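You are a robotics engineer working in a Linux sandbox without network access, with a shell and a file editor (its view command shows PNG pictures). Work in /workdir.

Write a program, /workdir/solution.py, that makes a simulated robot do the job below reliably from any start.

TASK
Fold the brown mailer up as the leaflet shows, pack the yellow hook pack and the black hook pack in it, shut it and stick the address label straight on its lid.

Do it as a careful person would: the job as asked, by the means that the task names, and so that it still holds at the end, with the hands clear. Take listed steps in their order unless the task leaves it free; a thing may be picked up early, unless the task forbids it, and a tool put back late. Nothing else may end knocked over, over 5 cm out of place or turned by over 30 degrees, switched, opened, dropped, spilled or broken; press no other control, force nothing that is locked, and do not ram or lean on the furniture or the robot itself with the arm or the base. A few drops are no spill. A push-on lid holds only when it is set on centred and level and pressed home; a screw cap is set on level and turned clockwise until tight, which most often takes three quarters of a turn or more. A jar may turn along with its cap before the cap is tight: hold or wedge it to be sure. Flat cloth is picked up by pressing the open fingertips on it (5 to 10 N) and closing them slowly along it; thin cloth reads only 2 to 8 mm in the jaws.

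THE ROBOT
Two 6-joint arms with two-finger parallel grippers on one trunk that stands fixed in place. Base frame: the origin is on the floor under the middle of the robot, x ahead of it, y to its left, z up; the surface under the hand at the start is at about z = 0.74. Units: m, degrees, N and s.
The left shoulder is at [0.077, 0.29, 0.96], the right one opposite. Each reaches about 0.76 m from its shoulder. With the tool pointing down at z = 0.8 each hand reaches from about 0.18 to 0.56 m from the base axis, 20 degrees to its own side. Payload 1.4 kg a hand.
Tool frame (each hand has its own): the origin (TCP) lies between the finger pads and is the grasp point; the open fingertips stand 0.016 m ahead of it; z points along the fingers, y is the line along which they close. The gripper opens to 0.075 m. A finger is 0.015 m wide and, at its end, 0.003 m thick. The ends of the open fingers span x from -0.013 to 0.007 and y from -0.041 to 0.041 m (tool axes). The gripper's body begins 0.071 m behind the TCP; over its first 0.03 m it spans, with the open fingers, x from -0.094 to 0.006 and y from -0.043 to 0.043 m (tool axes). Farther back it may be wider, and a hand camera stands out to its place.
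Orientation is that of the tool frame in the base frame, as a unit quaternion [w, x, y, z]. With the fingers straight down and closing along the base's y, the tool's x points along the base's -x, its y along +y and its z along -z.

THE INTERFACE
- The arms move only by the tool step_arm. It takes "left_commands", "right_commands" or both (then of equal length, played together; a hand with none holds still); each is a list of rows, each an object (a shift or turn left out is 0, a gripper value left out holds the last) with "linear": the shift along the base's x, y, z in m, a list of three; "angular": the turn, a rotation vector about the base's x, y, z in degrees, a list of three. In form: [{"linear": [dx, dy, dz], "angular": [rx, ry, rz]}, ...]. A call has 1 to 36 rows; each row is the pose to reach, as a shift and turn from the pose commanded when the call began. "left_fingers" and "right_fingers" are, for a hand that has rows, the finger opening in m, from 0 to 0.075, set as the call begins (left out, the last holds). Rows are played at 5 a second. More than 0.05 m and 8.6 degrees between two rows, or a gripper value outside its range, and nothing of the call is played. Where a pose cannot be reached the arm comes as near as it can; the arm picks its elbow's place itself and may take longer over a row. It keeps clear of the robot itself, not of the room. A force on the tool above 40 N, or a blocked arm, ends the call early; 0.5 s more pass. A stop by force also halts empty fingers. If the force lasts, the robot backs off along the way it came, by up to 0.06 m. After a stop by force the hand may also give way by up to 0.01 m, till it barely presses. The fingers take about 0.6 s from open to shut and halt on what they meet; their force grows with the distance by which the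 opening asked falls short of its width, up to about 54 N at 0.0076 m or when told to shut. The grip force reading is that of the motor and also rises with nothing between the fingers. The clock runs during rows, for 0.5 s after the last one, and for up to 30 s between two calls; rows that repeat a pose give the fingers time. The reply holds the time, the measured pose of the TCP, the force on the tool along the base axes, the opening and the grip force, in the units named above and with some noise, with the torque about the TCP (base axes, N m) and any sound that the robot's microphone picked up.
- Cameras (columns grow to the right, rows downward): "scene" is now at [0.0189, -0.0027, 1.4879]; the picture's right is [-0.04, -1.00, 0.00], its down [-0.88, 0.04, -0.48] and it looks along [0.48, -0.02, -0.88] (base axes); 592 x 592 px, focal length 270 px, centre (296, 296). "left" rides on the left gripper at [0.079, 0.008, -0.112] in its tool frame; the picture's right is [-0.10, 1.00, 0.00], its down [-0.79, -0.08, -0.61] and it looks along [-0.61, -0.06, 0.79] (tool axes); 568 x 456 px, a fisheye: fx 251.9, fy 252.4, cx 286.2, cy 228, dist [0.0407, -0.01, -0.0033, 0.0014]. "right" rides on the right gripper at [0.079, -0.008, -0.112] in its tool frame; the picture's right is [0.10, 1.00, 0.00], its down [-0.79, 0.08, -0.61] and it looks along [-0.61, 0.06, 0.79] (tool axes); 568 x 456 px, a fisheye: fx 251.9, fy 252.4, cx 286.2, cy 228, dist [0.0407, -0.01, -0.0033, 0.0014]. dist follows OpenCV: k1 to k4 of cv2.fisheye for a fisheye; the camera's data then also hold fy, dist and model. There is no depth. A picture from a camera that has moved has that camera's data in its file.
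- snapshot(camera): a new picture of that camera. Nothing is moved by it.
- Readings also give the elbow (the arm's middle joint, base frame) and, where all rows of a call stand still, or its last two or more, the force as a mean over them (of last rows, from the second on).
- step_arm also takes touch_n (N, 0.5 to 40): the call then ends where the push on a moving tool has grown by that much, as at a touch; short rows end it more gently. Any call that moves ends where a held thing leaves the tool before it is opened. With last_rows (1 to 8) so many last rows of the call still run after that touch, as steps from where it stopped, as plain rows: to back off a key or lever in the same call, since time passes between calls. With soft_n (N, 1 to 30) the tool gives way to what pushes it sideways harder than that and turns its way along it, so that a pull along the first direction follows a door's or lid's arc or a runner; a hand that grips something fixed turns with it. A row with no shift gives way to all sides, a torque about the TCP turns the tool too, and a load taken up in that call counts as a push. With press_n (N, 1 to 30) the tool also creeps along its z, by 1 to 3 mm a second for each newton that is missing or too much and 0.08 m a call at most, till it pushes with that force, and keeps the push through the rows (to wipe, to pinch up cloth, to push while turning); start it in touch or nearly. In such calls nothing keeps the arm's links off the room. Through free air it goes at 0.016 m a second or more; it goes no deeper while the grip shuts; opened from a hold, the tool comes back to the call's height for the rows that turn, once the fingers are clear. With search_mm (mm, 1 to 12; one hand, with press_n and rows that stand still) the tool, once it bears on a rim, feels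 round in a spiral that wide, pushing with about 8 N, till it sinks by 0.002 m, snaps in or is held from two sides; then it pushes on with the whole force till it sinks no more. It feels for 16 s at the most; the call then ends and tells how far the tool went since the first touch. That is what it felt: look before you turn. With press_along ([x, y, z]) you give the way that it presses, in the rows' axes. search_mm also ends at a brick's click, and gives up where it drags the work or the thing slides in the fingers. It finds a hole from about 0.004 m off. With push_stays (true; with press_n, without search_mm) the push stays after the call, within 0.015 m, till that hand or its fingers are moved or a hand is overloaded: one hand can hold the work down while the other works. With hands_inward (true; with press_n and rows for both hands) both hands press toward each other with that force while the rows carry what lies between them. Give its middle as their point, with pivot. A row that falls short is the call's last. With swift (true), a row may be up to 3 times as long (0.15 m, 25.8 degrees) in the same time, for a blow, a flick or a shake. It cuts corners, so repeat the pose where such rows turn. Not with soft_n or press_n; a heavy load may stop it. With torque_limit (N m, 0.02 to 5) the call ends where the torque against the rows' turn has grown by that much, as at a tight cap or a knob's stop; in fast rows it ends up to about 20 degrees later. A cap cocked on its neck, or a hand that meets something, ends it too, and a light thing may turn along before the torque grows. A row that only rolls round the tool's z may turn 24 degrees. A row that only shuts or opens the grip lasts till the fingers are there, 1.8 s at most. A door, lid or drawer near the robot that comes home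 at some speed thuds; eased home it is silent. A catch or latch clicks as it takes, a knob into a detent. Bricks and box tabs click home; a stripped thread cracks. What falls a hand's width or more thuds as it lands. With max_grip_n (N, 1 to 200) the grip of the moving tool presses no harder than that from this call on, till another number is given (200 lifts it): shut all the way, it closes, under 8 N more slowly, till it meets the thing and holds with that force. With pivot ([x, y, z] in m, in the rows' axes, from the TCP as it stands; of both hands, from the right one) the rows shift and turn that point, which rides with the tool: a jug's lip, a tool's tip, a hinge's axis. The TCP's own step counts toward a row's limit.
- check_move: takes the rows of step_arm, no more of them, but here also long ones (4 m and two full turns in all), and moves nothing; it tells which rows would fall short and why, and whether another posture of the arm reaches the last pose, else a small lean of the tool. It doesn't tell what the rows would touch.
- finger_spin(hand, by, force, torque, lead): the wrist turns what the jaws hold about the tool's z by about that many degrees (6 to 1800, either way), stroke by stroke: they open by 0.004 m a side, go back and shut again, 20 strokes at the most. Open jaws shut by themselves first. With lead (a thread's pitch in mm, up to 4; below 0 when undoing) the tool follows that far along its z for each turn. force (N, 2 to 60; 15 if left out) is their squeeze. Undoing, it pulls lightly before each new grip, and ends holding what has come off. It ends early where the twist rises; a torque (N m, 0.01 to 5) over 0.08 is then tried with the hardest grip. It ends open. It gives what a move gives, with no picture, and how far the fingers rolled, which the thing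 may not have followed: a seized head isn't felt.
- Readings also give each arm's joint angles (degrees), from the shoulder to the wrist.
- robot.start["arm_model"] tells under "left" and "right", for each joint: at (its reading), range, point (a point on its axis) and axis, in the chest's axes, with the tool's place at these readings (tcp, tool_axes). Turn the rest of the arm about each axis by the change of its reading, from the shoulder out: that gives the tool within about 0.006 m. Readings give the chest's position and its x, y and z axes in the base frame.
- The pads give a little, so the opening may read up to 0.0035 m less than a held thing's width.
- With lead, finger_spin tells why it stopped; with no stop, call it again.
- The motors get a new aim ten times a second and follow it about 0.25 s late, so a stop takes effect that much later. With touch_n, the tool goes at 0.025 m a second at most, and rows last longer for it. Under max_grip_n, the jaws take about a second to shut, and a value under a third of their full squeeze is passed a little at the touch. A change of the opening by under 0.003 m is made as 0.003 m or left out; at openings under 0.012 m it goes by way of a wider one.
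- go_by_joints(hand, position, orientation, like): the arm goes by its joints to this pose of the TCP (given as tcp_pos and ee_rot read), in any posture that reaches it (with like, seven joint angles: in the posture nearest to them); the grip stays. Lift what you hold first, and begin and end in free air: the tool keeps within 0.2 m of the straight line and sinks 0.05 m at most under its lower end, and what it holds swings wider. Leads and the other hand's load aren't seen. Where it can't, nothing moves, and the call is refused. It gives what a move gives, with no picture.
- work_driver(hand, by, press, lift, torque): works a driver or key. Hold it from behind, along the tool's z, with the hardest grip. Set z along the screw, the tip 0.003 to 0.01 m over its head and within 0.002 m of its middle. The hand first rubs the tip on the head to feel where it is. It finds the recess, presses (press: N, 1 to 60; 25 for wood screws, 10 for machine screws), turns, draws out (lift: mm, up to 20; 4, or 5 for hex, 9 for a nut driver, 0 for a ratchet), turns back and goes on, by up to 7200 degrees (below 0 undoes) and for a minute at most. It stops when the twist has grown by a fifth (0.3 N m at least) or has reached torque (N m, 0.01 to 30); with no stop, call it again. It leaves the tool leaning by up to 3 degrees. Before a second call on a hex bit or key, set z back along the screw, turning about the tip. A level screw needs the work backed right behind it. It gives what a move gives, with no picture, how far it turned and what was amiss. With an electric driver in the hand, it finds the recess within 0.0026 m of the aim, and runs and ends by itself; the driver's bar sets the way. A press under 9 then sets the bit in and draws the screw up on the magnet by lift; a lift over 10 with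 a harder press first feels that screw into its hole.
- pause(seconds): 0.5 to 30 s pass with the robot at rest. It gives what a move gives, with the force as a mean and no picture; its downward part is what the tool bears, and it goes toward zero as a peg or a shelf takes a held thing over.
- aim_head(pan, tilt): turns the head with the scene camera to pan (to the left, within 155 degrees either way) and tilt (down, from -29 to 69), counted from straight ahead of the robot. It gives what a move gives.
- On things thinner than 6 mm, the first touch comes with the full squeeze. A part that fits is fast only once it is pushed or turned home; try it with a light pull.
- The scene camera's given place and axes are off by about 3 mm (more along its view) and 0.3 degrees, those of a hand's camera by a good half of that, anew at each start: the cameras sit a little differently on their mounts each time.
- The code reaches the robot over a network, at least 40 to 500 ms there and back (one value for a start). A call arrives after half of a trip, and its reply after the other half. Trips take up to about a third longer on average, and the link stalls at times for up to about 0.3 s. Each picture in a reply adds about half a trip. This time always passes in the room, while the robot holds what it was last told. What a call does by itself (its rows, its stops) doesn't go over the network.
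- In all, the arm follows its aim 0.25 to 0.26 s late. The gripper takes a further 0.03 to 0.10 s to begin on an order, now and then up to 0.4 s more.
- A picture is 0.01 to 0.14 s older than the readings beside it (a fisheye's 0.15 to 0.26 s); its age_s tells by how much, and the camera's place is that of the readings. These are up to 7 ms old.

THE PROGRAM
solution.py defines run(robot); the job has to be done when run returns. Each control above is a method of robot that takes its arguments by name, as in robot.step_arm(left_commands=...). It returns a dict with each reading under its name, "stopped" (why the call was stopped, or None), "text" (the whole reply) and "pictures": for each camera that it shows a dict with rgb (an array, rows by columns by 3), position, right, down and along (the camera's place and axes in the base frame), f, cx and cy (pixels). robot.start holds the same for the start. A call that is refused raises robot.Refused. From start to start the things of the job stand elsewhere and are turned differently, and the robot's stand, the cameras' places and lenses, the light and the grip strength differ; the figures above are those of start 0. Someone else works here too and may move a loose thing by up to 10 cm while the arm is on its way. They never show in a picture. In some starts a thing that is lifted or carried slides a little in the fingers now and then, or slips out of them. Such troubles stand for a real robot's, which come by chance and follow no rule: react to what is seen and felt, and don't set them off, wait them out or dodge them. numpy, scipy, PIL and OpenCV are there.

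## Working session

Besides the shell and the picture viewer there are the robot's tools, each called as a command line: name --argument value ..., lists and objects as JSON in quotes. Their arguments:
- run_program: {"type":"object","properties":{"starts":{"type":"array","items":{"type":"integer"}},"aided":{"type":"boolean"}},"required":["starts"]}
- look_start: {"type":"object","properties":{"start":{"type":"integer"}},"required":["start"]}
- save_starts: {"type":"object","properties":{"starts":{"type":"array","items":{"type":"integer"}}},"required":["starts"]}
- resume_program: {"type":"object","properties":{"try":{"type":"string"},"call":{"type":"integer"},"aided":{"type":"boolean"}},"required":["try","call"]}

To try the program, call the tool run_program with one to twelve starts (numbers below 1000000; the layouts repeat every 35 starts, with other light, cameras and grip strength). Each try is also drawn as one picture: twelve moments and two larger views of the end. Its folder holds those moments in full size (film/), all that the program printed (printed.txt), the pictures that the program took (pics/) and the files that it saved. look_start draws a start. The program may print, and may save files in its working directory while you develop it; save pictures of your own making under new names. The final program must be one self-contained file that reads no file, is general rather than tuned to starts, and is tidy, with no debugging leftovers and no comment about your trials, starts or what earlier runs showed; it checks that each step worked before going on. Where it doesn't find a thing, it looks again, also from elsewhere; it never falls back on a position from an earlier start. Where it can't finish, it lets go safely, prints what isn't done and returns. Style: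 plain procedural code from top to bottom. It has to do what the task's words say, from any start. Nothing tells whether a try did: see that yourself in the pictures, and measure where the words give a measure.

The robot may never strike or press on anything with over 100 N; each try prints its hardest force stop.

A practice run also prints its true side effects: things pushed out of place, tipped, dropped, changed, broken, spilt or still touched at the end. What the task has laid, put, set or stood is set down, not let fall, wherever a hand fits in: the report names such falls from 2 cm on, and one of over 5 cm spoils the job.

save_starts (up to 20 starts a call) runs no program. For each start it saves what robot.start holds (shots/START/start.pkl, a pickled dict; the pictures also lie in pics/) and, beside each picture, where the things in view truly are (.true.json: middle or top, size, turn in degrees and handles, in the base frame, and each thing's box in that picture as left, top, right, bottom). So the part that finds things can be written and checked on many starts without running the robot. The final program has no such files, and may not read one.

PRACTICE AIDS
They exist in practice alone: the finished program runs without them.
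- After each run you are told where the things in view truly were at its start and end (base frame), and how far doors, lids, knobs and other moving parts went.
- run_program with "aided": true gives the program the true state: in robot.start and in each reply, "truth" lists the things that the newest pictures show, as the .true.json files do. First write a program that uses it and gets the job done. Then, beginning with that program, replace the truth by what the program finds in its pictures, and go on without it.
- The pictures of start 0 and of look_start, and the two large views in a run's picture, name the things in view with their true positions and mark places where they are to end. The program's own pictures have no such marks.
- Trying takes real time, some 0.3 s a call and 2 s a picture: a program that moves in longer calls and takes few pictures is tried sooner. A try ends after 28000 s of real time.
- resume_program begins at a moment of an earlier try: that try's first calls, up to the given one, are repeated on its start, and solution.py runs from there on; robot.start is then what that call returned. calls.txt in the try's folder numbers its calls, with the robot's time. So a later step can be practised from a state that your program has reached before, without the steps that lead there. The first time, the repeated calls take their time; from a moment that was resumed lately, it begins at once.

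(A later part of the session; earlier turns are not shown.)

```bash
cd /workdir; ls; ls src dev | head -100; wc -l src/*
```

```text
dev
pics
runs
shots
solution.py
src
src_old
start0
dev:
E.npy
att.py
build.py
cal0.pkl
cal7.pkl
cam.py
clear.py
col.py
col2.py
dry.py
dry2.py
e1.py
ed.py
errmodel.py
fitcal.py
fric.py
harness.py
k0.py
k1.py
keys.py
lg.sh
lib.py
m.png
m0.png
m1.png
m2.png
maps.py
maps2.py
plans.py
poses.pkl
rec.py
show.py
slow.py
spheres.pkl
stiff.py
sum.sh
syn.pkl
t1.py
t2.py
t_all.py
t_blank.py
t_body.py
t_c2.py
t_col.py
t_ear.py
t_ear2.py
t_fork.py
t_hold.py
t_leaf.py
t_low.py
t_low2.py
t_map.py
t_map2.py
t_map3.py
t_map4.py
t_map5.py
t_pack3.py
t_park.py
t_pk.py
t_pk2.py
t_pk3.py
t_plan.py
t_plan2.py
t_tab.py
t_table.py
t_things.py
t_things2.py
t_tr.py
t_track.py
t_track2.py
t_under.py
t_wall.py
tab.py
upd_syn.py
x1.py
x10.py
x11.py
x12.py
x13.py
x14.py
x15.py
x16.py
x17.py
x18.py
x19.py
x2.py
x20.py
x21.py
x22.py
x3.py
x4.py
x5.py
x5_walls.py
x6.py
x7.py
x8.py
x9.py
x_body.py
x_cal.py
  179 src/a_base.py
  261 src/b_motion.py
  188 src/c_camera.py
   95 src/d_blank.py
  216 src/e_setup.py
  105 src/f_model.py
   92 src/g_things.py
  301 src/h_fold.py
  137 src/i_walls.py
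  145 src/j_packs.py
  131 src/k_lid.py
   85 src/l_label.py
   73 src/m_job.py
 2008 total
```

```bash
cd /workdir; cat src/e_setup.py; cat dev/dry2.py
```

```text
# ---------------------------------------------------------------- getting ready

def ease(hand, T, mailer=np.zeros((0, 3))):
    """How far a pose keeps from the joints' limits, and the arm from the base plate, from the things on the table, from these
    points of the mailer and from the table's left end, where a wall may stand; in degrees, or steps of 2 mm. Below 0 it is not to be had."""
    read, margin = motor_joints(hand, T)
    q = joints_for(hand, T)[0]
    (centres, radii), (thought, _) = arm_balls(hand, q), arm_balls(hand, read)
    x, y, _ = (apply(inv(S["table"]), centres[4:]) + np.r_[S["table size"] * (1, -1), 0]).T
    wall = np.minimum(-y, np.hypot((x - 0.04).clip(0), (-0.09 - y).clip(0))) - np.r_[0.098, radii[5:] + 0.018]
    centres, radii = np.vstack([apply(T, OPEN_JAWS), centres[10:]]), np.r_[0.028, 0.028, radii[10:]]
    thought = np.vstack([apply(arm_frames(hand, read)[4], OPEN_JAWS), thought[10:]])
    plate = (np.stack([centres, thought]) * (1, SIDE[hand], 1) - PLATE).max(2) - np.r_[0.04, 0.04, 0.8 * radii[2:]]
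    things, card = gaps(centres[:-2], S["obstacles"]) - radii[:-2], gaps(centres, mailer) - radii
    return min(margin, 500 * min(plate.min(), wall.min(), things.min(), card.min()))


def gaps(centres, tops):
    """For each centre, its distance from the nearest of the posts that reach from the table up to these tops."""
    offsets = centres[:, None] - tops
    offsets[..., 2] = offsets[..., 2].clip(0)
    return np.linalg.norm(offsets, axis=2).min(1, initial=1)


def on_table_by(points):
    """How far the points all keep inside the table's edges."""
    return np.min(S["table size"] - np.abs(apply(inv(S["table"]), points)[..., :2]))


SIGHT_POSTURES = ((0, 0.04, 0.13, 0, 0, 0), (-0.08, 0.1, 0.08, -30, -25, 0), (-0.04, -0.05, 0.07, 70, 0, -25), (0.08, 0, 0.07, 90, -10, 20),
                  (0.1, 0.06, 0.08, 0, -30, 20), (0.06, 0.1, 0.07, -80, -10, -20), (-0.06, 0.06, 0.06, -60, 10, 20), (0, 0.06, 0.1, 20, 10, -15))


def calibrate_arm(hand, count):
    """Sights the flat blank with a hand's camera from one posture after the other, till it has so many sights."""
    s, blank, sights = SIDE[hand], S["box"], S["sights"][hand]
    reach = blank[:3, 3] - (0.06, 0.3 * s, TABLE)
    centre = blank[:3, 3] - unit(reach) * max(0, np.linalg.norm(reach) - 0.46)
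    toward = np.degrees(np.arctan2(reach[1], reach[0]))
    for dx, dy, height, yaw, pitch, lean in np.roll(SIGHT_POSTURES, -len(sights), 0):
        R = rz(toward) @ ry(pitch) @ rx(s * lean) @ rz(s * yaw) @ DOWN
        T = pose(R, centre + vec(dx, s * dy, height))
        if len(sights) < count and ease(hand, T) > 3:
            move({hand: swing(hand, S["aim"][hand], T)}, speed=0.2, rest=1)
            if not sights:
                balance_hand_camera(hand)
            sight_blank(hand, blank)
    require(len(sights) > count / 2, f"the {hand} hand's camera did not find the blank")


DRAG_SPOTS = np.c_[vec((0, 125), (88, 110), (170, 0), (88, -110), (0, -125), (-88, -110), (-90, 0), (-88, 110)) / 1000, [CARD] * 8]


def drag(goal):
    """Presses a fingertip of each hand on the blank, far apart, and slides it toward the goal pose, turning it by
    50 degrees at most. Where both hands do not reach it, the nearer one draws it closer."""
    start, twist = S["box"], yaw_of(inv(S["box"]) @ goal)
    goal = goal @ pose(rz(np.clip(twist, -50, 50) - twist))
    heading = rz(np.degrees(np.arctan2(start[1, 3], start[0, 3])))
    down = vec(0, 0, -7)
    ends = lambda hand, poses: [U for T in (poses[0], poses[-1]) for U in (T, raised(T, 0.07), wound_up(hand, T, down))]

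    def way(hand, spot):
        tips = [apply(between(start, goal, f), spot) for f in np.linspace(0, 1, 7)]
        ways = [[pose(R, tip - R @ TIP) for tip in tips] for R in (
            heading @ ry(-pitch) @ rx(-SIDE[hand] * lean) @ DOWN for lean, pitch in ((20, 10), (20, -10), (30, 25), (45, 35), (15, 40)))]
        return easiest(hand, lambda poses: ends(hand, poses), ways)

    def merit(ways):
        tips = np.array([[apply(T, TIP) for T in poses] for poses in ways.values()])
        apart = ((tips[0] - tips[-1]) @ heading)[:, 1].min()
        return min(8, 500 * on_table_by(tips) - 4, 200 * apart - 20, *(ease(h, T) for h in ways for T in ends(h, ways[h]))) + 10 * apart

    ways = max(({"left": way("left", a), "right": way("right", b)} for a, b in zip(DRAG_SPOTS, np.roll(DRAG_SPOTS, 4, 0))), key=merit)
    if merit(ways) < 0:
        nearer = "left" if start[1, 3] > 0 else "right"
        ways = {nearer: way(nearer, (0, 0, CARD))}
    for hand in ways:
        if len(S["sights"][hand]) < 3:
            calibrate_arm(hand, 3)
            park(hand)
    paths = {}
    for hand, poses in ways.items():
        hop(hand, raised(poses[0], 0.025), 0.07, 0)
        pulls = [down + 4 * (B - A)[:3, 3] / (distance(A, B) + 0.0003) for A, B in zip(poses, poses[1:])]
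        paths[hand] = [poses[0], (poses[0], down), *zip(poses[1:], pulls), (poses[-1], down), poses[-1], raised(poses[-1], 0.07)]
    move(paths, speed=0.08)
    park(*ways)


def locate_blank():
    """Finds the flat blank, with the hands parked, turning the head if need be; gives the picture."""
    for pan, tilt in ((None, None), (20, 55), (-15, 55), (0, 62)):
        if pan is not None:
            S["reply"] = S["robot"].aim_head(pan=pan, tilt=tilt)
        picture = without_arms(look("scene"), S["reply"])
        blank = find_blank(picture)
        if blank is not None:
            S["box"] = blank
            return picture
    raise Failed("the flat mailer was not found")


def find_obstacles(pictures):
    """Notes points on top of all that stands or lies on the table, but for the blank. Small patches are as low as a pack."""
    xs, ys = [np.arange(0.03 - size, size - 0.03, 0.005) for size in S["table size"]]
    rgb = np.max([plan_view(picture, S["table"], xs, ys) for picture in pictures], 0)
    free = (is_table(rgb) > 0.9) & (rgb.sum(-1) > 0.5 * S["table colour"].sum())
    cells = apply(S["table"], np.stack(np.broadcast_arrays(xs[:, None], ys, 0.0), -1))
    beside = depths(OUTLINE, apply(inv(S["box"]), cells.reshape(-1, 3))).reshape(free.shape) < -0.012
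    taken = cv2.morphologyEx((~free * is_seen(rgb) * beside).astype(np.uint8), cv2.MORPH_OPEN, np.ones((3, 3)))
    _, patches, stats, _ = cv2.connectedComponentsWithStats(taken)
    cells[..., 2] += np.where(stats[patches, 4] * 0.005 ** 2 > 0.011, FEEDER_TOP + 0.005, PACK[:, 2].max())
    points, label = cells[::2, ::2][taken[::2, ::2] > 0], find_label(pictures[-1])
    if label is not None:
        points = np.vstack([points, apply(label, np.linspace(LABEL, np.roll(LABEL, 1, 0), 5).reshape(-1, 3))])
    S["obstacles"] = points[(np.abs(points) - PLATE)[:, :2].max(1) > 0.05]


def depths(polygon, points):
    """How far the points lie inside a polygon."""
    polygon = polygon.astype(np.float32)
    return np.array([cv2.pointPolygonTest(polygon, (x, y), True) for x, y, _ in points.tolist()])


def survey():
    """Finds the blank, the table and what stands on it."""
    S.update({"angles": dict.fromkeys(PANELS, 0.0), "box": on_table(0.4, 0, 0), "table": on_table(0.5, 0.15, 0), "table size": vec(0.4, 0.65)})
    park(*HANDS)
    balance_scene_camera()
    picture = locate_blank()
    calibrate_head(picture, S["box"])
    S["table colour"] = table_colour(picture)
    first = locate_blank()
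    find_table(first)
    park(*HANDS)
    second = locate_blank()
    find_table(second)
    find_obstacles([first, second])


# The room that the blank and the fingers need, and the points of the floor that have to stay on the table. Then, for each
# stage of the job, the hands' most awkward poses: hand, fingertips in mm, lean, pitch, roll and any other yaws that will do.
ROOM = vec((-135, 165), (-65, 240), (65, 240), (230, 145), (292, 80), (292, -80), (230, -145), (65, -240), (-65, -240), (-135, -165)) / 1000
FEET = vec((-56, 45, 0), (-56, -45, 0), (-45, 85, 0), (-45, -85, 0)) / 1000
WIDE_FEET = vec((-55, 90, 0), (-55, -90, 0), (-40, -135, 0)) / 1000
FRONT_POSES = [("left", (-32, 88, -65), 19, -5, -2), ("left", (48, 40, 93), 40, 0, 0), ("right", (-90, -97, 26), 42, 0, 0),
               ("right", (-70, -102, 38), 42, -40, 0), ("right", (-88, -28, 14), 25, 8, 90)]
TAKING_POSES = [("right", (-70, -36, 31), 33, 24, 90)]
LID_POSES = [("left", (27, 83, 110), 75, 76, 5), ("left", (45, 89, 112), 72, 75, 10), ("left", (164, 89, 55), 66, 4, 8)]
BACK_POSES = [("left", (-127, 101, -8), 22, -7, 45), ("left", (155, 150, 51), 62, 20, 0, 16), ("left", (83, 150, 90), 62, 0, 0),
              ("right", (-53, -202, -65), 31, -9, 93), ("right", (-12, -172, 3), 42, 0, 90, 30)]
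SIDE_POSES = [("left", (-68, 121, 36), 50, 15, 90), ("left", (-30, 235, 27), 35, 15, 0), ("left", (-4, 100, -15), -2, 42, 4),
              ("left", (60, 130, 33), 49, 50, 92), ("left", (80, 170, 42), 49, 46, 95),
              ("left", (89, 150, 79), 62, 0, 0), ("right", (89, -150, 79), 62, 0, 0), ("right", (104, -150, 71), 62, 10, 0),
              ("right", (104, -58, 71), 62, 10, 0), ("right", (-78, -42, 30), 35, 2, 90)]
PACKING_POSES = [("left", (-30, 31, 103), -7, 41, 6), ("left", (5, -31, 73), 7, 41, -6), ("left", (5, 31, 63), -7, 41, 6)]
CLOSING_POSES = [("left", (32, -20, 80), 22, 0, 90), ("right", (-54, -20, 84), -12, 55, 90), ("right", (56, -49, 233), 35, 0, 90),
                 ("right", (83, -105, 115), 62, 0, 0), ("right", (83, 10, 54), 62, 0, 0), ("left", (51, 115, 226), 25, 0, 90)]
WING_POSES = [("left", (75, 147, 144), 60, 0, 90)]


def mirrored(poses):
    return [(other(hand), (u, -v, z), *slant) for hand, (u, v, z), *slant in poses]


def choose_place(poses, depth=0.15, feet=FEET, left=0.24):
    """The mailer's pose at which the hands reach these poses most easily, while the room around it, so far behind and left of
    its middle, is free and its feet are on the table; also how bad that pose still is."""
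    room = np.minimum(ROOM, (depth, left))
    poses = [(hand, [inv(S["box"]) @ slanted(hand, vec(*tip) / 1000, lean, pitch, roll, yaw=yaw) for yaw in (0, *yaws)])
             for hand, tip, lean, pitch, roll, *yaws in poses]

    def badness(x):
        box = on_table(x[0] / 100, x[1] / 100, 2 * x[2])
        shortfalls = np.array([max(ease(hand, box @ T) for T in choices) for hand, choices in poses])
        intrusion = depths(room, apply(inv(box), S["obstacles"])).clip(0)
        return (np.sum(np.exp(np.minimum(-shortfalls / 5, 1)) + (-shortfalls).clip(5) - 5) + (intrusion.max(initial=0) / 0.012) ** 2
                + np.sum((intrusion / 0.04) ** 2) + (min(0, on_table_by(apply(box, feet))) / 0.003) ** 2 + (x[2] / 25) ** 2
                + 0.3 * distance(box, S["box"]))

    starts = sorted((vec(*x) for x in itertools.product((34, 38, 42), range(-12, 29, 8), (-6, 0, 6))), key=badness)[:3]
    fits = [minimize(badness, x, method="Nelder-Mead", options=dict(initial_simplex=x + 2 * np.eye(4, 3), xatol=0.2, fatol=0.02)) for x in starts]
    best = min(fits, key=lambda fit: fit.fun)
    return on_table(best.x[0] / 100, best.x[1] / 100, 2 * best.x[2]), best.fun


def lifting_place(hand):
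    """The place at which a hand best lifts the front wall by the ear on its side."""
    poses = FRONT_POSES if hand == "right" else mirrored(FRONT_POSES)
    return choose_place(poses + TAKING_POSES, 0.3, np.vstack([WIDE_FEET, (-0.095, SIDE[hand] * 0.15, 0)]))


def make_ready():
    """Slides the blank to where the arms can work on it, and calibrates them on it there. Gives the hand that is to lift it."""
    locate_blank()
    places = {hand: lifting_place(hand) for hand in HANDS}
    lifter = min(HANDS, key=lambda hand: places[hand][1] + 0.05 * SIDE[hand])
    goal = places[lifter][0]
    for drags_left in range(6, -1, -1):
        if distance(S["box"], goal) < 0.012 and angle_between(S["box"], goal) < 5:
            break
        require(drags_left, "the blank could not be slid to its place")
        drag(goal)
        locate_blank()
    for hand in HANDS:
        calibrate_arm(hand, 8)
        park(hand)
    before = S["box"]
    locate_blank()
    if distance(before, S["box"]) > 0.004 or angle_between(before, S["box"]) > 1.5:
        S.update(sights={h: [] for h in HANDS}, error={h: np.zeros(20) for h in HANDS})
        raise Failed("the blank has been moved")
    return lifter
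# dry run of the whole job on synthetic surveys: least margins per stage
exec(open('/workdir/dev/lib.py').read())
import os,inspect
from multiprocessing import Pool
def truths(s):
    D={}
    for f in glob.glob(f'/workdir/shots/{s}/pics/*.true.json'):
        t=json.load(open(f))
        for x in (t if isinstance(t,list) else t.get('things',t)): D[x['name'],tuple(x.get('centre',()))]=x
    return list(D.values())
def synth(s):
    r=fake(s); pic=without_arms(look('scene'),r.start); T=truths(s); get=lambda n:[x for x in T if x['name']==n]
    b=get('brown mailer'); S['box']=on_table(*b[0]['centre'][:2],b[0]['yaw']+90) if b else find_blank(pic)
    S['table colour']=table_colour(pic); xs,ys=np.arange(-.1,1.3,.01),np.arange(-.8,1.2,.01); rgb=plan_view(pic,on_table(0,0,0),xs,ys); top=S['table colour']
    m=((np.abs(rgb/(rgb.sum(-1,keepdims=True)+1)-top/top.sum()).max(-1)<0.025)&(rgb.sum(-1)>0.62*top.sum()))*1.; G=np.stack(np.broadcast_arrays(xs[:,None],ys,TABLE),-1)
    v=np.where(m>0,1,-.3*is_seen(rgb)); yaw=45 if s in(4,15,27) else 0; Q=apply(pose(rz(-yaw)),G)
    c=max(((x,y) for x in (np.arange(.56,.72,.01) if yaw else np.arange(.515,.75,.05)) for y in (np.arange(-.15,.3,.01) if yaw else np.arange(-.02,.2,.05))),key=lambda c:v[(abs(Q[...,0]-c[0])<.325)&(abs(Q[...,1]-c[1])<.55)].sum())
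    S['table']=on_table(*(rz(yaw)@(*c,0))[:2],yaw); S['table size']=vec(.322,.546); L=apply(inv(S['table']),G)
    wh=(rgb.min(-1)>1.25*top.max())&(L[...,0]>.13)&(L[...,0]<.3)&(abs(L[...,1])<.5)&(warmth(rgb)<.06); ly=np.median(L[wh][:,1]) if wh.sum()>30 else 0
    O=[G[(L[...,0]>.13)&(L[...,0]<.29)&(abs(L[...,1]-ly)<.215)]+(0,0,.08)]; packs=[on_table(*x['centre'][:2],x['yaw']) for x in get('hook pack')]
    l=get('address label'); l=l[0] if l else dict(centre=[.5,-.3],yaw=-90); lab=raised(on_table(*l['centre'][:2],l['yaw']+90),.075)
    F=apply(inv(lab),G); P=G[(F[...,0]>-.02)&(F[...,0]<.1)&(abs(F[...,1])<.06)]; O+=[P+(0,0,.08),P[::2]*(1.11,1.11,1)+(0,0,.08),apply(lab,np.linspace(LABEL,np.roll(LABEL,1,0),5).reshape(-1,3))]
    for p in packs: F=apply(inv(p),G); O.append(G[(abs(F[...,0])<.042)&(abs(F[...,1])<.03)]+(0,0,.018))
    S['obstacles']=np.vstack(O); S.pop('robot'); S['reply']={k:v for k,v in S['reply'].items() if k!='pictures'}
    return dict(S),packs,lab
REC=[]; LAST=[0]; ON=[0]; _mj,_wu,_move,_drag,_cp=motor_joints,wind_up,move,drag,choose_place
def motor_joints(h,T):
    q,m=joints_for(h,T); LAST[0]=m; return q,m
def terms(h,q,w):
    c,r=arm_balls(h,q); cw=arm_balls(h,q+w)[0] if w.any() else c
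    plate=((cw[10:]*(1,SIDE[h],1)-PLATE).max(1)-0.8*r[10:]).min()
    x,y,_=(apply(inv(S['table']),c[4:])+np.r_[S['table size']*(1,-1),0]).T
    wall=(np.minimum(-y,np.hypot((x-0.04).clip(0),(-0.09-y).clip(0)))-np.r_[0.098,r[5:]+0.018]).min()
    o=c[10:-2,None]-S['obstacles']; o[...,2]=o[...,2].clip(0)
    card=500*(gaps(c[10:],mailer_edges())-r[10:]).min() if 'round' in ON[0] or 'park' in ON[0] and 'pack' in STAGE[0] else 99
    return dict(card=card,j=LAST[0],plate=500*plate,wall=500*wall,obs=500*(np.linalg.norm(o,axis=2).min(1)-r[10:-2]).min())
def wind_up(h,q,f):
    w=_wu(h,q,f)
    if ON[0]:
        k,e=min(terms(h,q,w).items(),key=lambda t:t[1]); REC.append((e,k,h[0],ON[0],STAGE[0],tuple(int(v) for v in apply(inv(S['box'])@arm_frames(h,q)[4],TIP)*1000)))
    return w
def move(*a,**k):
    ON[0]='>'.join([f.function for f in inspect.stack(0)[1:6] if f.function not in('travel','work','<lambda>','keep_trying','run')][:2][::-1]); _move(*a,**k); ON[0]=0
    if 'lock_side' in [f.function for f in inspect.stack(0)[1:4]]:
        S['n']=S.get('n',0)+1; S['clicks']=int(S['side']=='right' or S['n']>5)
def play(c,**k): S['command'].update({h:r[-1] for h,r in c.items()})
def nothing(*a,**k): pass
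renew_command=settle=insist=look=balance_hand_camera=locate_blank=survey=without_arms=nothing
def sight_blank(h,b): S['sights'][h].append(1)
def tool(h): return S['aim'][h]
def opening(h): return dict(roll_side=.009,take_pack=.047,carry_in=.047,crease_wing=.006).get(inspect.stack(0)[1].function,.002)
def track(*a,**k):
    if S['angles']['back']>30 and S['angles']['front']<80: S['angles']['front']=50
    if S['angles']['back']==88 and not S.get('side'): S['angles']['back']=80
    return .9
def require(c,t):
    if not c and 'cannot reach' not in t: raise Failed(t)
def drag(goal):
    PL.append('d'); before=len(REC); _drag(goal); tw=yaw_of(inv(S['box'])@goal); two=len({r[2] for r in REC[before:] if r[3].endswith('drag')})==2
    S['box']=goal@pose(rz((np.clip(tw,-50,50) if two else 0)-tw))
def choose_place(*a,**k):
    B,bad=_cp(*a,**k); return B,bad
def find_pack(c,p): return PK.get(c)
def fit_pack(p,T): return T,1
def find_label(p): return LAB[0]
def fit_label(p,T,*a): return T,1
def fit_solids(*a,**k): return np.zeros(3),1
def packed(): park(*HANDS); return dict(IN)
def labelled(): park(*HANDS); S['lab']=S.get('lab',0)+1; return S['lab']>1
_pd,_dp,_tp=put_down,draw_pack,take_pack
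def take_pack(h,c,p,g): _tp(h,c,p,g); S['g']=c,g
def put_down(h,T,w):
    _pd(h,T,w); c,g=S['g']; P=T@inv(g); S['obstacles']=S['obstacles'][np.linalg.norm((S['obstacles']-PK[c][:3,3])[:,:2],axis=1)>.06]
    if w<.06: IN[c]=(inv(S['box'])@P)[1,3]; del PK[c]
    else: PK[c]=on_table(P[0,3],P[1,3],yaw_of(P)); PL.append('turn')
def draw_pack(h,p,o):
    _dp(h,p,o); c=[k for k in PK if PK[k] is p][0]; d=apply(S['aim'][h],TIP)-p[:3,3]; d[2]=0; PK[c]=shifted(p,d+unit(d)*.04); PL.append('draw')
STAGE=['']; PK={}; IN={}; LAB=[0]; PL=[]; clear_hands=begin=nothing
def keep_trying(step,*a):
    STAGE[0]='_'.join((step.__name__,)+a).replace('fold_','').replace('put_in_','')
    try: step(*a)
    except Failed as e: PL.append(f'FAILED {e}')
    if step in(fold_front_wall,fold_back_wall,fold_side,fold_flap): PL.append('(%.0f,%.0f,%.0f)'%(*S['box'][:2,3]*100,yaw_of(S['box'])))
def one(s):
    d,packs,lab=SYN[s]; S.clear(); S.update(pickle.loads(pickle.dumps(d))); REC.clear(); PL.clear(); IN.clear(); PK.clear(); PK.update(zip(PACK_VOTES,(packs*2)[:2])); LAB[0]=lab
    park(*HANDS); REC.clear(); run(None); W={}
    for r in sorted(REC): W.setdefault((r[4],r[2]),r)
    return f'{s} '+''.join(PL)+''.join(f'\n    {r[0]:.0f} {r[1]} {r[2]} {r[4]}:{r[3]} {r[5]}' for r in W.values() if r[0]<LIM)
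if not os.path.exists('/workdir/dev/syn.pkl'):
    g={}; exec(open('/workdir/dev/dry2.py').read().split('REC=[]')[0],g); pickle.dump([g['synth'](s) for s in range(35)],open('/workdir/dev/syn.pkl','wb'))
SYN=pickle.load(open('/workdir/dev/syn.pkl','rb')); LIM=float(os.environ.get('LIM',-2))
if __name__=='__main__':
    with Pool(2) as P:
        for o in P.imap(one,[int(a) for a in sys.argv[1:]] or range(35)): print(o,flush=True)
```

```bash
cd /workdir; cat src/a_base.py src/b_motion.py
```

```text
import contextlib
import itertools
import math
import re

import cv2
import numpy as np
from scipy.optimize import least_squares, minimize
from scipy.spatial.transform import Rotation

HANDS = ("left", "right")
SIDE = {"left": 1.0, "right": -1.0}
TABLE = 0.74
S = {}


class Failed(Exception):
    """A step that could not be done."""


def require(condition, trouble):
    if not condition:
        raise Failed(trouble)


def other(hand):
    return "left" if hand == "right" else "right"


# ---------------------------------------------------------------- poses

def vec(*a):
    return np.array(a, float)


def unit(v):
    return np.asarray(v, float) / np.linalg.norm(v)


def turn(rotvec_deg):
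    return cv2.Rodrigues(np.radians(np.array(rotvec_deg, float)))[0]


def rx(a):
    c, s = math.cos(math.radians(a)), math.sin(math.radians(a))
    return np.array([[1, 0, 0], [0, c, -s], [0, s, c]])


def ry(a):
    c, s = math.cos(math.radians(a)), math.sin(math.radians(a))
    return np.array([[c, 0, s], [0, 1, 0], [-s, 0, c]])


def rz(a):
    c, s = math.cos(math.radians(a)), math.sin(math.radians(a))
    return np.array([[c, -s, 0], [s, c, 0], [0, 0, 1]])


def rotvec(R):
    return Rotation.from_matrix(R).as_rotvec(degrees=True)


def pose(R=np.eye(3), p=(0, 0, 0)):
    T = np.eye(4)
    T[:3, :3], T[:3, 3] = R, p
    return T


def inv(T):
    return pose(T[:3, :3].T, -T[:3, :3].T @ T[:3, 3])


def apply(T, points):
    return np.asarray(points, float) @ T[:3, :3].T + T[:3, 3]


def shifted(T, d):
    return pose(T[:3, :3], T[:3, 3] + d)


def raised(T, height):
    return shifted(T, (0, 0, height))


def backed(T, length):
    return shifted(T, -length * T[:3, 2])


def nudged(T, x):
    """A pose on the table, moved by x: millimetres along its x and y, and degrees about its z."""
    return T @ pose(rz(x[2]), (x[0] / 1000, x[1] / 1000, 0))


def on_table(x, y, yaw):
    return pose(rz(yaw), (x, y, TABLE))


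def yaw_of(T):
    return np.degrees(np.arctan2(T[1, 0], T[0, 0]))


def distance(A, B):
    return np.linalg.norm(A[:3, 3] - B[:3, 3])


def angle_between(A, B):
    return np.linalg.norm(rotvec(B[:3, :3] @ A[:3, :3].T))


def between(A, B, f):
    return pose(turn(f * rotvec(B[:3, :3] @ A[:3, :3].T)) @ A[:3, :3], A[:3, 3] + f * (B[:3, 3] - A[:3, 3]))


def facing(pointing, side):
    """The rotation with its z along pointing and its x toward side."""
    z = unit(pointing)
    x = unit(np.asarray(side, float) - z * (z @ np.asarray(side, float)))
    return np.stack([x, np.cross(z, x), z], 1)


DOWN = ry(180)

# ---------------------------------------------------------------- the arms' geometry

LIMITS = np.array([[-148, 173], [-88, 118], [2, 175], [-88, 88], [2, 178], [-118, 118]], float)
UPPER, FORE, FORE_BEND = 0.264, np.hypot(0.245, 0.06), np.degrees(np.arctan2(0.06, 0.245))
WRIST = 0.074
WRIST_TO_TCP = vec(0.044, 0, 0.1663)


def arm_frames(hand, q):
    """Frames of the upper arm, forearm, wrist link, wrist centre and tool at the joint angles q."""
    s = SIDE[hand]
    shoulder = pose(rz(-s * q[0]), (0.06, 0.3 * s, 0.96)) @ pose(ry(q[1]), (0.02, 0, 0))
    elbow = shoulder @ pose(ry(q[2] - 90), (0, 0, UPPER))
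    link = elbow @ pose(ry(q[3] - 90), (0.245, 0, 0.06))
    wrist = link @ pose(rx(s * (q[4] - 90)), (0, 0, -WRIST))
    tool = wrist @ pose(rz(s * q[5]) @ DOWN) @ pose(p=WRIST_TO_TCP)
    return shoulder, elbow, link, wrist, tool


def joints_for(hand, T):
    """Joint angles for a tool pose, and how far (degrees) they keep from their limits; below 0: out of reach."""
    s = SIDE[hand]
    centre = T[:3, 3] - T[:3, :3] @ WRIST_TO_TCP - vec(0.06, 0.3 * s, 0.96)
    heading = np.degrees(np.arctan2(centre[1], centre[0]))
    R = rz(-heading) @ T[:3, :3] @ DOWN.T
    pitch = np.degrees(np.arctan2(R[0, 2], R[2, 2]))
    lean = np.degrees(np.arcsin(np.clip(-R[1, 2], -1, 1)))
    roll = np.degrees(np.arctan2(R[1, 0], R[1, 1]))
    x = np.hypot(centre[0], centre[1]) - 0.02 + WRIST * np.sin(np.radians(pitch))
    z = centre[2] + WRIST * np.cos(np.radians(pitch))
    cosine = (x * x + z * z - UPPER ** 2 - FORE ** 2) / (2 * UPPER * FORE)
    bend = np.arccos(np.clip(cosine, -1, 1))
    q2 = np.degrees(np.arctan2(x, z) - np.arctan2(FORE * np.sin(bend), UPPER + FORE * np.cos(bend)))
    q3 = np.degrees(bend) + FORE_BEND
    q = vec(-s * heading, q2, q3, pitch + 180 - q2 - q3, 90 + s * lean, s * roll)
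    margin = min(np.min(q - LIMITS[:, 0]), np.min(LIMITS[:, 1] - q), np.degrees(bend) - 12 - 100 * max(0, cosine - 1))
    return q, margin


def arm_balls(hand, q):
    """Centres and radii of balls that enclose an arm and its hand."""
    shoulder, elbow, link, wrist, tool = arm_frames(hand, q)
    upper = [apply(shoulder, (0, 0, z)) for z in (0, 0.07, 0.13, 0.2, UPPER)]
    fore = [apply(elbow, (x, 0, 0.06)) for x in (0.06, 0.11, 0.16, 0.2, 0.245)]
    housing = apply(link, [(0, 0, 0), (0, 0, -WRIST), (0.055, 0, -WRIST), (0.055, 0, -0.03)])
    gripper = apply(tool, [(-0.044, 0, -0.125), (-0.044, 0, -0.085), (0.08, 0, -0.112), (0.035, 0, -0.12), (0.045, 0, -0.065),
                           (-0.04, 0, -0.04), (0, 0, -0.01)])
    return np.vstack(upper + fore + [housing, gripper]), np.r_[[0.06] * 5, [0.05] * 5, [0.04] * 4, 0.06, 0.06, 0.03, 0.03, 0.005, 0.05, 0.04]


def read_pose(reply, hand):
    return pose(Rotation.from_quat(np.roll(reply[hand + "_ee_rot"], -1)).as_matrix(), reply[hand + "_tcp_pos"])


def read_joints(reply, hand):
    return np.delete(np.array(reply[hand + "_joint angles"], float), 2)


# ---------------------------------------------------------------- moving

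FRICTION = vec(0.2, 0.68, 0.38, 0.33, 0.34, 0.36)
STIFFNESS = np.radians([80, 80, 80, 10, 10, 10]) / 1.17
TIP = vec(0.0015, 0, 0.016)
PLATE = vec(0.162, 0.46, 0.856)
OPEN_JAWS = vec((-0.005, 0.035, -0.06), (-0.005, -0.035, -0.06))


def small(x):
    return pose(turn(x[:3]), np.asarray(x[3:6]) / 1000)


def true_pose(hand, q, error=None):
    """Where the tool really is at the read joint angles q, by the arm's calibration."""
    x = S["error"][hand] if error is None else error
    foot = pose(p=(0.06, 0.3 * SIDE[hand], 0.96))
    sag = np.zeros(6)
    frames = arm_frames(hand, q)
    weight = np.cross(frames[3][:3, 2], [0, 0, 1])
    sag[3], sag[4] = x[18] * weight @ frames[2][:3, 1], x[19] * SIDE[hand] * weight @ frames[2][:3, 0]
    return foot @ small(x[6:12]) @ inv(foot) @ arm_frames(hand, q + x[:6] + sag)[4] @ small(x[12:18])


def motor_joints(hand, T):
    """The joint readings at which the tool really is at T, and their margin to the limits."""
    M = T
    for _ in range(3):
        q, margin = joints_for(hand, M)
        now = true_pose(hand, q)
        M = arm_frames(hand, q)[4]
        M = pose(T[:3, :3] @ now[:3, :3].T @ M[:3, :3], M[:3, 3] + T[:3, 3] - now[:3, 3])
    return joints_for(hand, M)


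def wind_up(hand, q, force):
    """How far (degrees) the soft joints must be aimed past q for the fingertips to push with this force."""
    if not np.any(force):
        return np.zeros(6)
    tips = [apply(arm_frames(hand, q + step)[4], TIP) for step in np.vstack([np.zeros(6), 0.01 * np.eye(6)])]
    return (tips[1:] - tips[0]) @ force / np.radians(0.01) / STIFFNESS


def wound_up(hand, T, force):
    """The pose to command for the fingertips to push with this force at pose T."""
    q = joints_for(hand, T)[0]
    return arm_frames(hand, q + wind_up(hand, q, np.asarray(force, float)))[4]


def tool(hand):
    """The tool's pose. A part of the joints' give under a push does not show in their readings."""
    q = joints_for(hand, read_pose(S["reply"], hand))[0]
    return true_pose(hand, q - 0.145 * wind_up(hand, q, S["push"][hand]))


def opening(hand):
    return S["reply"][hand + "_gripper_width"]


def begin(robot):
    S.update(robot=robot, reply=robot.start, clicks=0, error={h: np.zeros(20) for h in HANDS}, sights={h: [] for h in HANDS})
    S["command"], S["obstacles"] = {h: read_pose(robot.start, h) for h in HANDS}, np.zeros((0, 3))
    S["aim"] = dict(S["command"])
    S["lag"], S["doubt"] = {h: np.zeros(6) for h in HANDS}, dict.fromkeys(HANDS, 0)
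    S["push"] = {h: np.zeros(3) for h in HANDS}
    S["gain"], S["head error"] = {c: np.ones(3, np.float32) for c in robot.start["pictures"]}, np.eye(4)
    S["mount"] = {h: inv(S["command"][h]) @ camera_pose(robot.start["pictures"][h]) for h in HANDS}


def play(commands, **options):
    """Sends motor poses, row by row, and keeps track of what is commanded. A call is taken up again where it ended only
    because card came free of both fingers, a row fell a little short, or a push that was meant was taken for a block."""
    blocks = 0
    while all(commands.values()):
        commands = thin_out(commands)
        rows = {hand + "_commands": [{"linear": (T[:3, 3] - S["command"][hand][:3, 3]).tolist(),
                                      "angular": rotvec(T[:3, :3] @ S["command"][hand][:3, :3].T).tolist()} for T in poses[:36]]
                for hand, poses in commands.items()}
        reply = S["reply"] = S["robot"].step_arm(**rows, **options)
        S["clicks"] += reply["text"].count("click")
        stopped, short = reply["stopped"], re.search(r"(left|right) hand out of reach.*?row (\d+).*?short by ([\d.]+)", reply["text"])
        stop = re.search(r"row (\d+) \((left|right) hand.*(held thing|blocked;)", stopped or "")
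        pushing = stop and np.any(S["push"][stop[2]]) and "leant" not in reply["text"] and blocks < 2
        harmless = stop and (stop[3] == "held thing" or pushing)
        played = int(stop[1]) - 1 if stop else int(short[2]) if short else 36
        if stopped:
            blocks += "blocked" in stopped
            S["command"] = {hand: read_pose(reply, hand) for hand in HANDS}
        else:
            S["command"].update({hand: poses[:played][-1] for hand, poses in commands.items()})
        if short and not stopped:
            S["doubt"][short[1]] += float(short[3]) + 0.0005
        if (stopped and not harmless) or (short and S["doubt"][short[1]] > 0.015):
            for hand in HANDS if stopped else commands:
                S["lag"][hand], S["push"][hand] = np.zeros(6), np.zeros(3)
                S["aim"][hand] = tool(hand)
            raise Failed(f"a move was cut short: {stopped or 'the pose is out of reach'}")
        commands = {hand: poses[played:] for hand, poses in commands.items()}


def renew_command(hand):
    """After rows that fell short the robot's commanded pose is not known exactly: sets it anew, in free air."""
    T = S["command"][hand]
    if S["doubt"][hand] or distance(T, read_pose(S["reply"], hand)) > 0.02:
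        S["reply"] = S["robot"].go_by_joints(
            hand=hand, position=T[:3, 3].tolist(), orientation=np.roll(Rotation.from_matrix(T[:3, :3]).as_quat(), 1).tolist(),
            like=S["reply"][hand + "_joint angles"])
        S["doubt"][hand] = 0


def move(paths, speed=0.15, fingers=None, rest=0, **options):
    """Moves one or both tools in step through their ways: lists of poses, or of (pose, force to push with)."""
    ways = {}
    for hand, path in paths.items():
        steps = [step if isinstance(step, tuple) else (step, np.zeros(3)) for step in (path if isinstance(path, list) else [path])]
        ways[hand] = [(S["aim"][hand], S["push"][hand])] + [(T, np.asarray(force, float)) for T, force in steps]
    legs = max(len(way) for way in ways.values())
    ways = {h: way + [way[-1]] * (legs - len(way)) for h, way in ways.items()}
    spin = min(36, 15 + 200 * speed)
    times = [0]
    for i in range(legs - 1):
        times.append(times[-1] + 1e-4 + max(max(
            distance(way[i][0], way[i + 1][0]) / speed, angle_between(way[i][0], way[i + 1][0]) / spin,
            np.linalg.norm((way[i + 1][1] - way[i][1]) * [3, 3, 1]) / 20) for way in ways.values()))
    marks = [0]
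    for b in times[1:]:
        if b - marks[-1] >= 0.15 or b == times[-1]:
            marks += list(np.linspace(marks[-1], b, 1 + int(np.ceil((b - marks[-1]) / 0.2)))[1:])
    rows = {h: [] for h in ways}
    for hand, way in ways.items():
        before = motor_joints(hand, way[0][0])[0]
        for f in np.interp(marks[1:], times, range(legs)):
            i = min(int(f), legs - 2)
            (A, a), (B, b) = way[i:i + 2]
            q, margin = motor_joints(hand, between(A, B, f - i))
            require(margin > -8, f"the {hand} arm cannot reach its pose")
            S["lag"][hand] = np.clip(S["lag"][hand] + 4 * (q - before), -FRICTION, FRICTION)
            before = q
            q = q + S["lag"][hand] + wind_up(hand, q, a + (f - i) * (b - a))
            rows[hand].append(arm_frames(hand, np.clip(q, LIMITS[:, 0] + 1, LIMITS[:, 1] - 1))[4])
        rows[hand] += [rows[hand][-1]] * rest
    for hand, way in ways.items():
        S["aim"][hand], S["push"][hand] = way[-1]
    play(rows, **{h + "_fingers": w for h, w in (fingers or {}).items()}, **options)


def swing(hand, A, B):
    """A way from pose A to pose B through free air that the joints can follow: a list of poses."""
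    straight = [between(A, B, f) for f in np.linspace(0, 1, 9)[1:]]
    a, b = motor_joints(hand, A)[0], motor_joints(hand, B)[0]
    lowest = min(apply(T, TIP)[2] for T in (A, B)) - TABLE
    by_joints = [at_least(true_pose(hand, a + f * (b - a)), lowest) for f in np.linspace(0, 1, 9)[1:-1]] + [B]
    followed = all(motor_joints(hand, T)[1] > 0 for T in straight[:-1]) and abs(a[5] - b[5]) < 150
    room = lambda way: min(ease(hand, T) for T in way)
    return straight if followed and (room(straight) > -2 or room(straight) > room(by_joints) - 2) else by_joints


def thin_out(rows):
    """Puts in rows where a step would be longer than the robot takes."""
    out = {h: [S["command"][h]] for h in rows}
    for i in range(len(next(iter(rows.values())))):
        n = 1 + int(max(max(distance(r[i], out[h][-1]) / 0.048, angle_between(r[i], out[h][-1]) / 8.4) for h, r in rows.items()))
        for h, r in rows.items():
            out[h] += [between(out[h][-1], r[i], k / n) for k in range(1, n + 1)]
    return {h: r[1:] for h, r in out.items()}


def settle(*hands, within=0.001):
    """Takes out what friction has left between aim and place."""
    for _ in range(2):
        rows = {}
        for hand in hands:
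            if distance(tool(hand), S["aim"][hand]) > within:
                aim = motor_joints(hand, S["aim"][hand])[0]
                now = joints_for(hand, read_pose(S["reply"], hand))[0]
                lead = joints_for(hand, S["command"][hand])[0] - now
                off = aim - now
                lead = np.where(np.abs(off) < 0.08, lead, np.where(lead * off > 0, lead, 0.7 * FRICTION * np.sign(off)))
                S["lag"][hand] = np.clip(lead, -1.6 * FRICTION, 1.6 * FRICTION)
                q = np.clip(aim + S["lag"][hand], LIMITS[:, 0] + 1, LIMITS[:, 1] - 1)
                rows[hand] = [arm_frames(hand, q)[4]] * 2
        if not rows:
            return
        play(rows)


def grip(widths, rows=4, **options):
    play({h: [S["command"][h]] * rows for h in widths}, **{h + "_fingers": w for h, w in widths.items()}, **options)


def hand_pose(tip, pointing=(0, 0, -1), camera_side=(-1, 0, 0), point=TIP):
    """The tool pose that puts a point of the tool at tip, fingers along pointing, hand camera to camera_side."""
    R = facing(pointing, camera_side)
    return pose(R, np.asarray(tip, float) - R @ point)


def travel(ways, width=None, rest=0):
    """Takes hands along ways through free air; slowly where there is no room to spare."""
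    roomy = all(ease(hand, T) > 0 for hand, way in ways.items() for T in way)
    move(ways, speed=0.22 if roomy else 0.1, fingers=None if width is None else dict.fromkeys(ways, width), rest=rest)


def go(hand, T, width=None):
    travel({hand: swing(hand, S["aim"][hand], T)}, width)


def at_least(T, height):
    """The pose, raised if need be till the fingertips are this high above the table."""
    return raised(T, max(0, TABLE + height - apply(T, TIP)[2]))


def hop(hand, T, over=0.085, width=None):
    """Takes a hand to a pose by way of a height above the table."""
    start = at_least(S["aim"][hand], over)
    travel({hand: [start] + swing(hand, start, at_least(T, over)) + [T]}, width)


def swung(hand, T, angle):
    """A pose turned to the left about the hand's shoulder."""
    shoulder = pose(p=(0.06, SIDE[hand] * 0.3, 0))
    return shoulder @ pose(rz(angle)) @ inv(shoulder) @ T


def parked(hand):
    s = SIDE[hand]
    return swung(hand, pose(ry(-55) @ DOWN, (0.3, s * 0.32, 1.19)), s * max(0, 1.3 * s * yaw_of(S["table"])))


def way_round(hand, end):
    """A way through free air to a pose that keeps the hand clear of the standing mailer: direct, round its side or over it."""
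    start, mailer, high = S["aim"][hand], mailer_edges(), 0.27

    def stops(T):
        tip, R = apply(at_least(T, high), TIP), parked(hand)[:3, :3]
        out = max(0, 0.23 - SIDE[hand] * apply(inv(S["box"]), tip)[1])
        return T, shifted(T, along_box((0, SIDE[hand] * out, 0))), at_least(T, high), pose(R, tip - R @ TIP)

    def leg(A, B):
        """The poses from A to B, and their length, counted many times over where there is little room."""
        length = distance(A, B) + angle_between(A, B) / 500
        way = swing(hand, A, B) if length > 0.001 else [B]
        return way, length * np.mean([1 + max(0, 10 - ease(hand, T, mailer)) ** 2 / 4 for T in way])

    direct, cost = leg(start, end)
    if cost < 1.5 * distance(start, end) + 0.2:
        return direct
    firsts, lasts = [leg(start, A) for A in stops(start)], [leg(B, end) for B in stops(end)]
    ways = [(first, leg(first[0][-1], B), last) for first in firsts for B, last in zip(stops(end), lasts)]
    return [T for way, _ in min(ways, key=lambda legs: sum(cost for _, cost in legs)) for T in way]


def go_round(hand, T, width=None):
    travel({hand: way_round(hand, T)}, width, rest=1)


def park(*hands):
    """Raises the hands out of the scene camera's view of the table."""
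    travel({hand: way_round(hand, parked(hand)) for hand in hands})
    for hand in hands:
        renew_command(hand)
```

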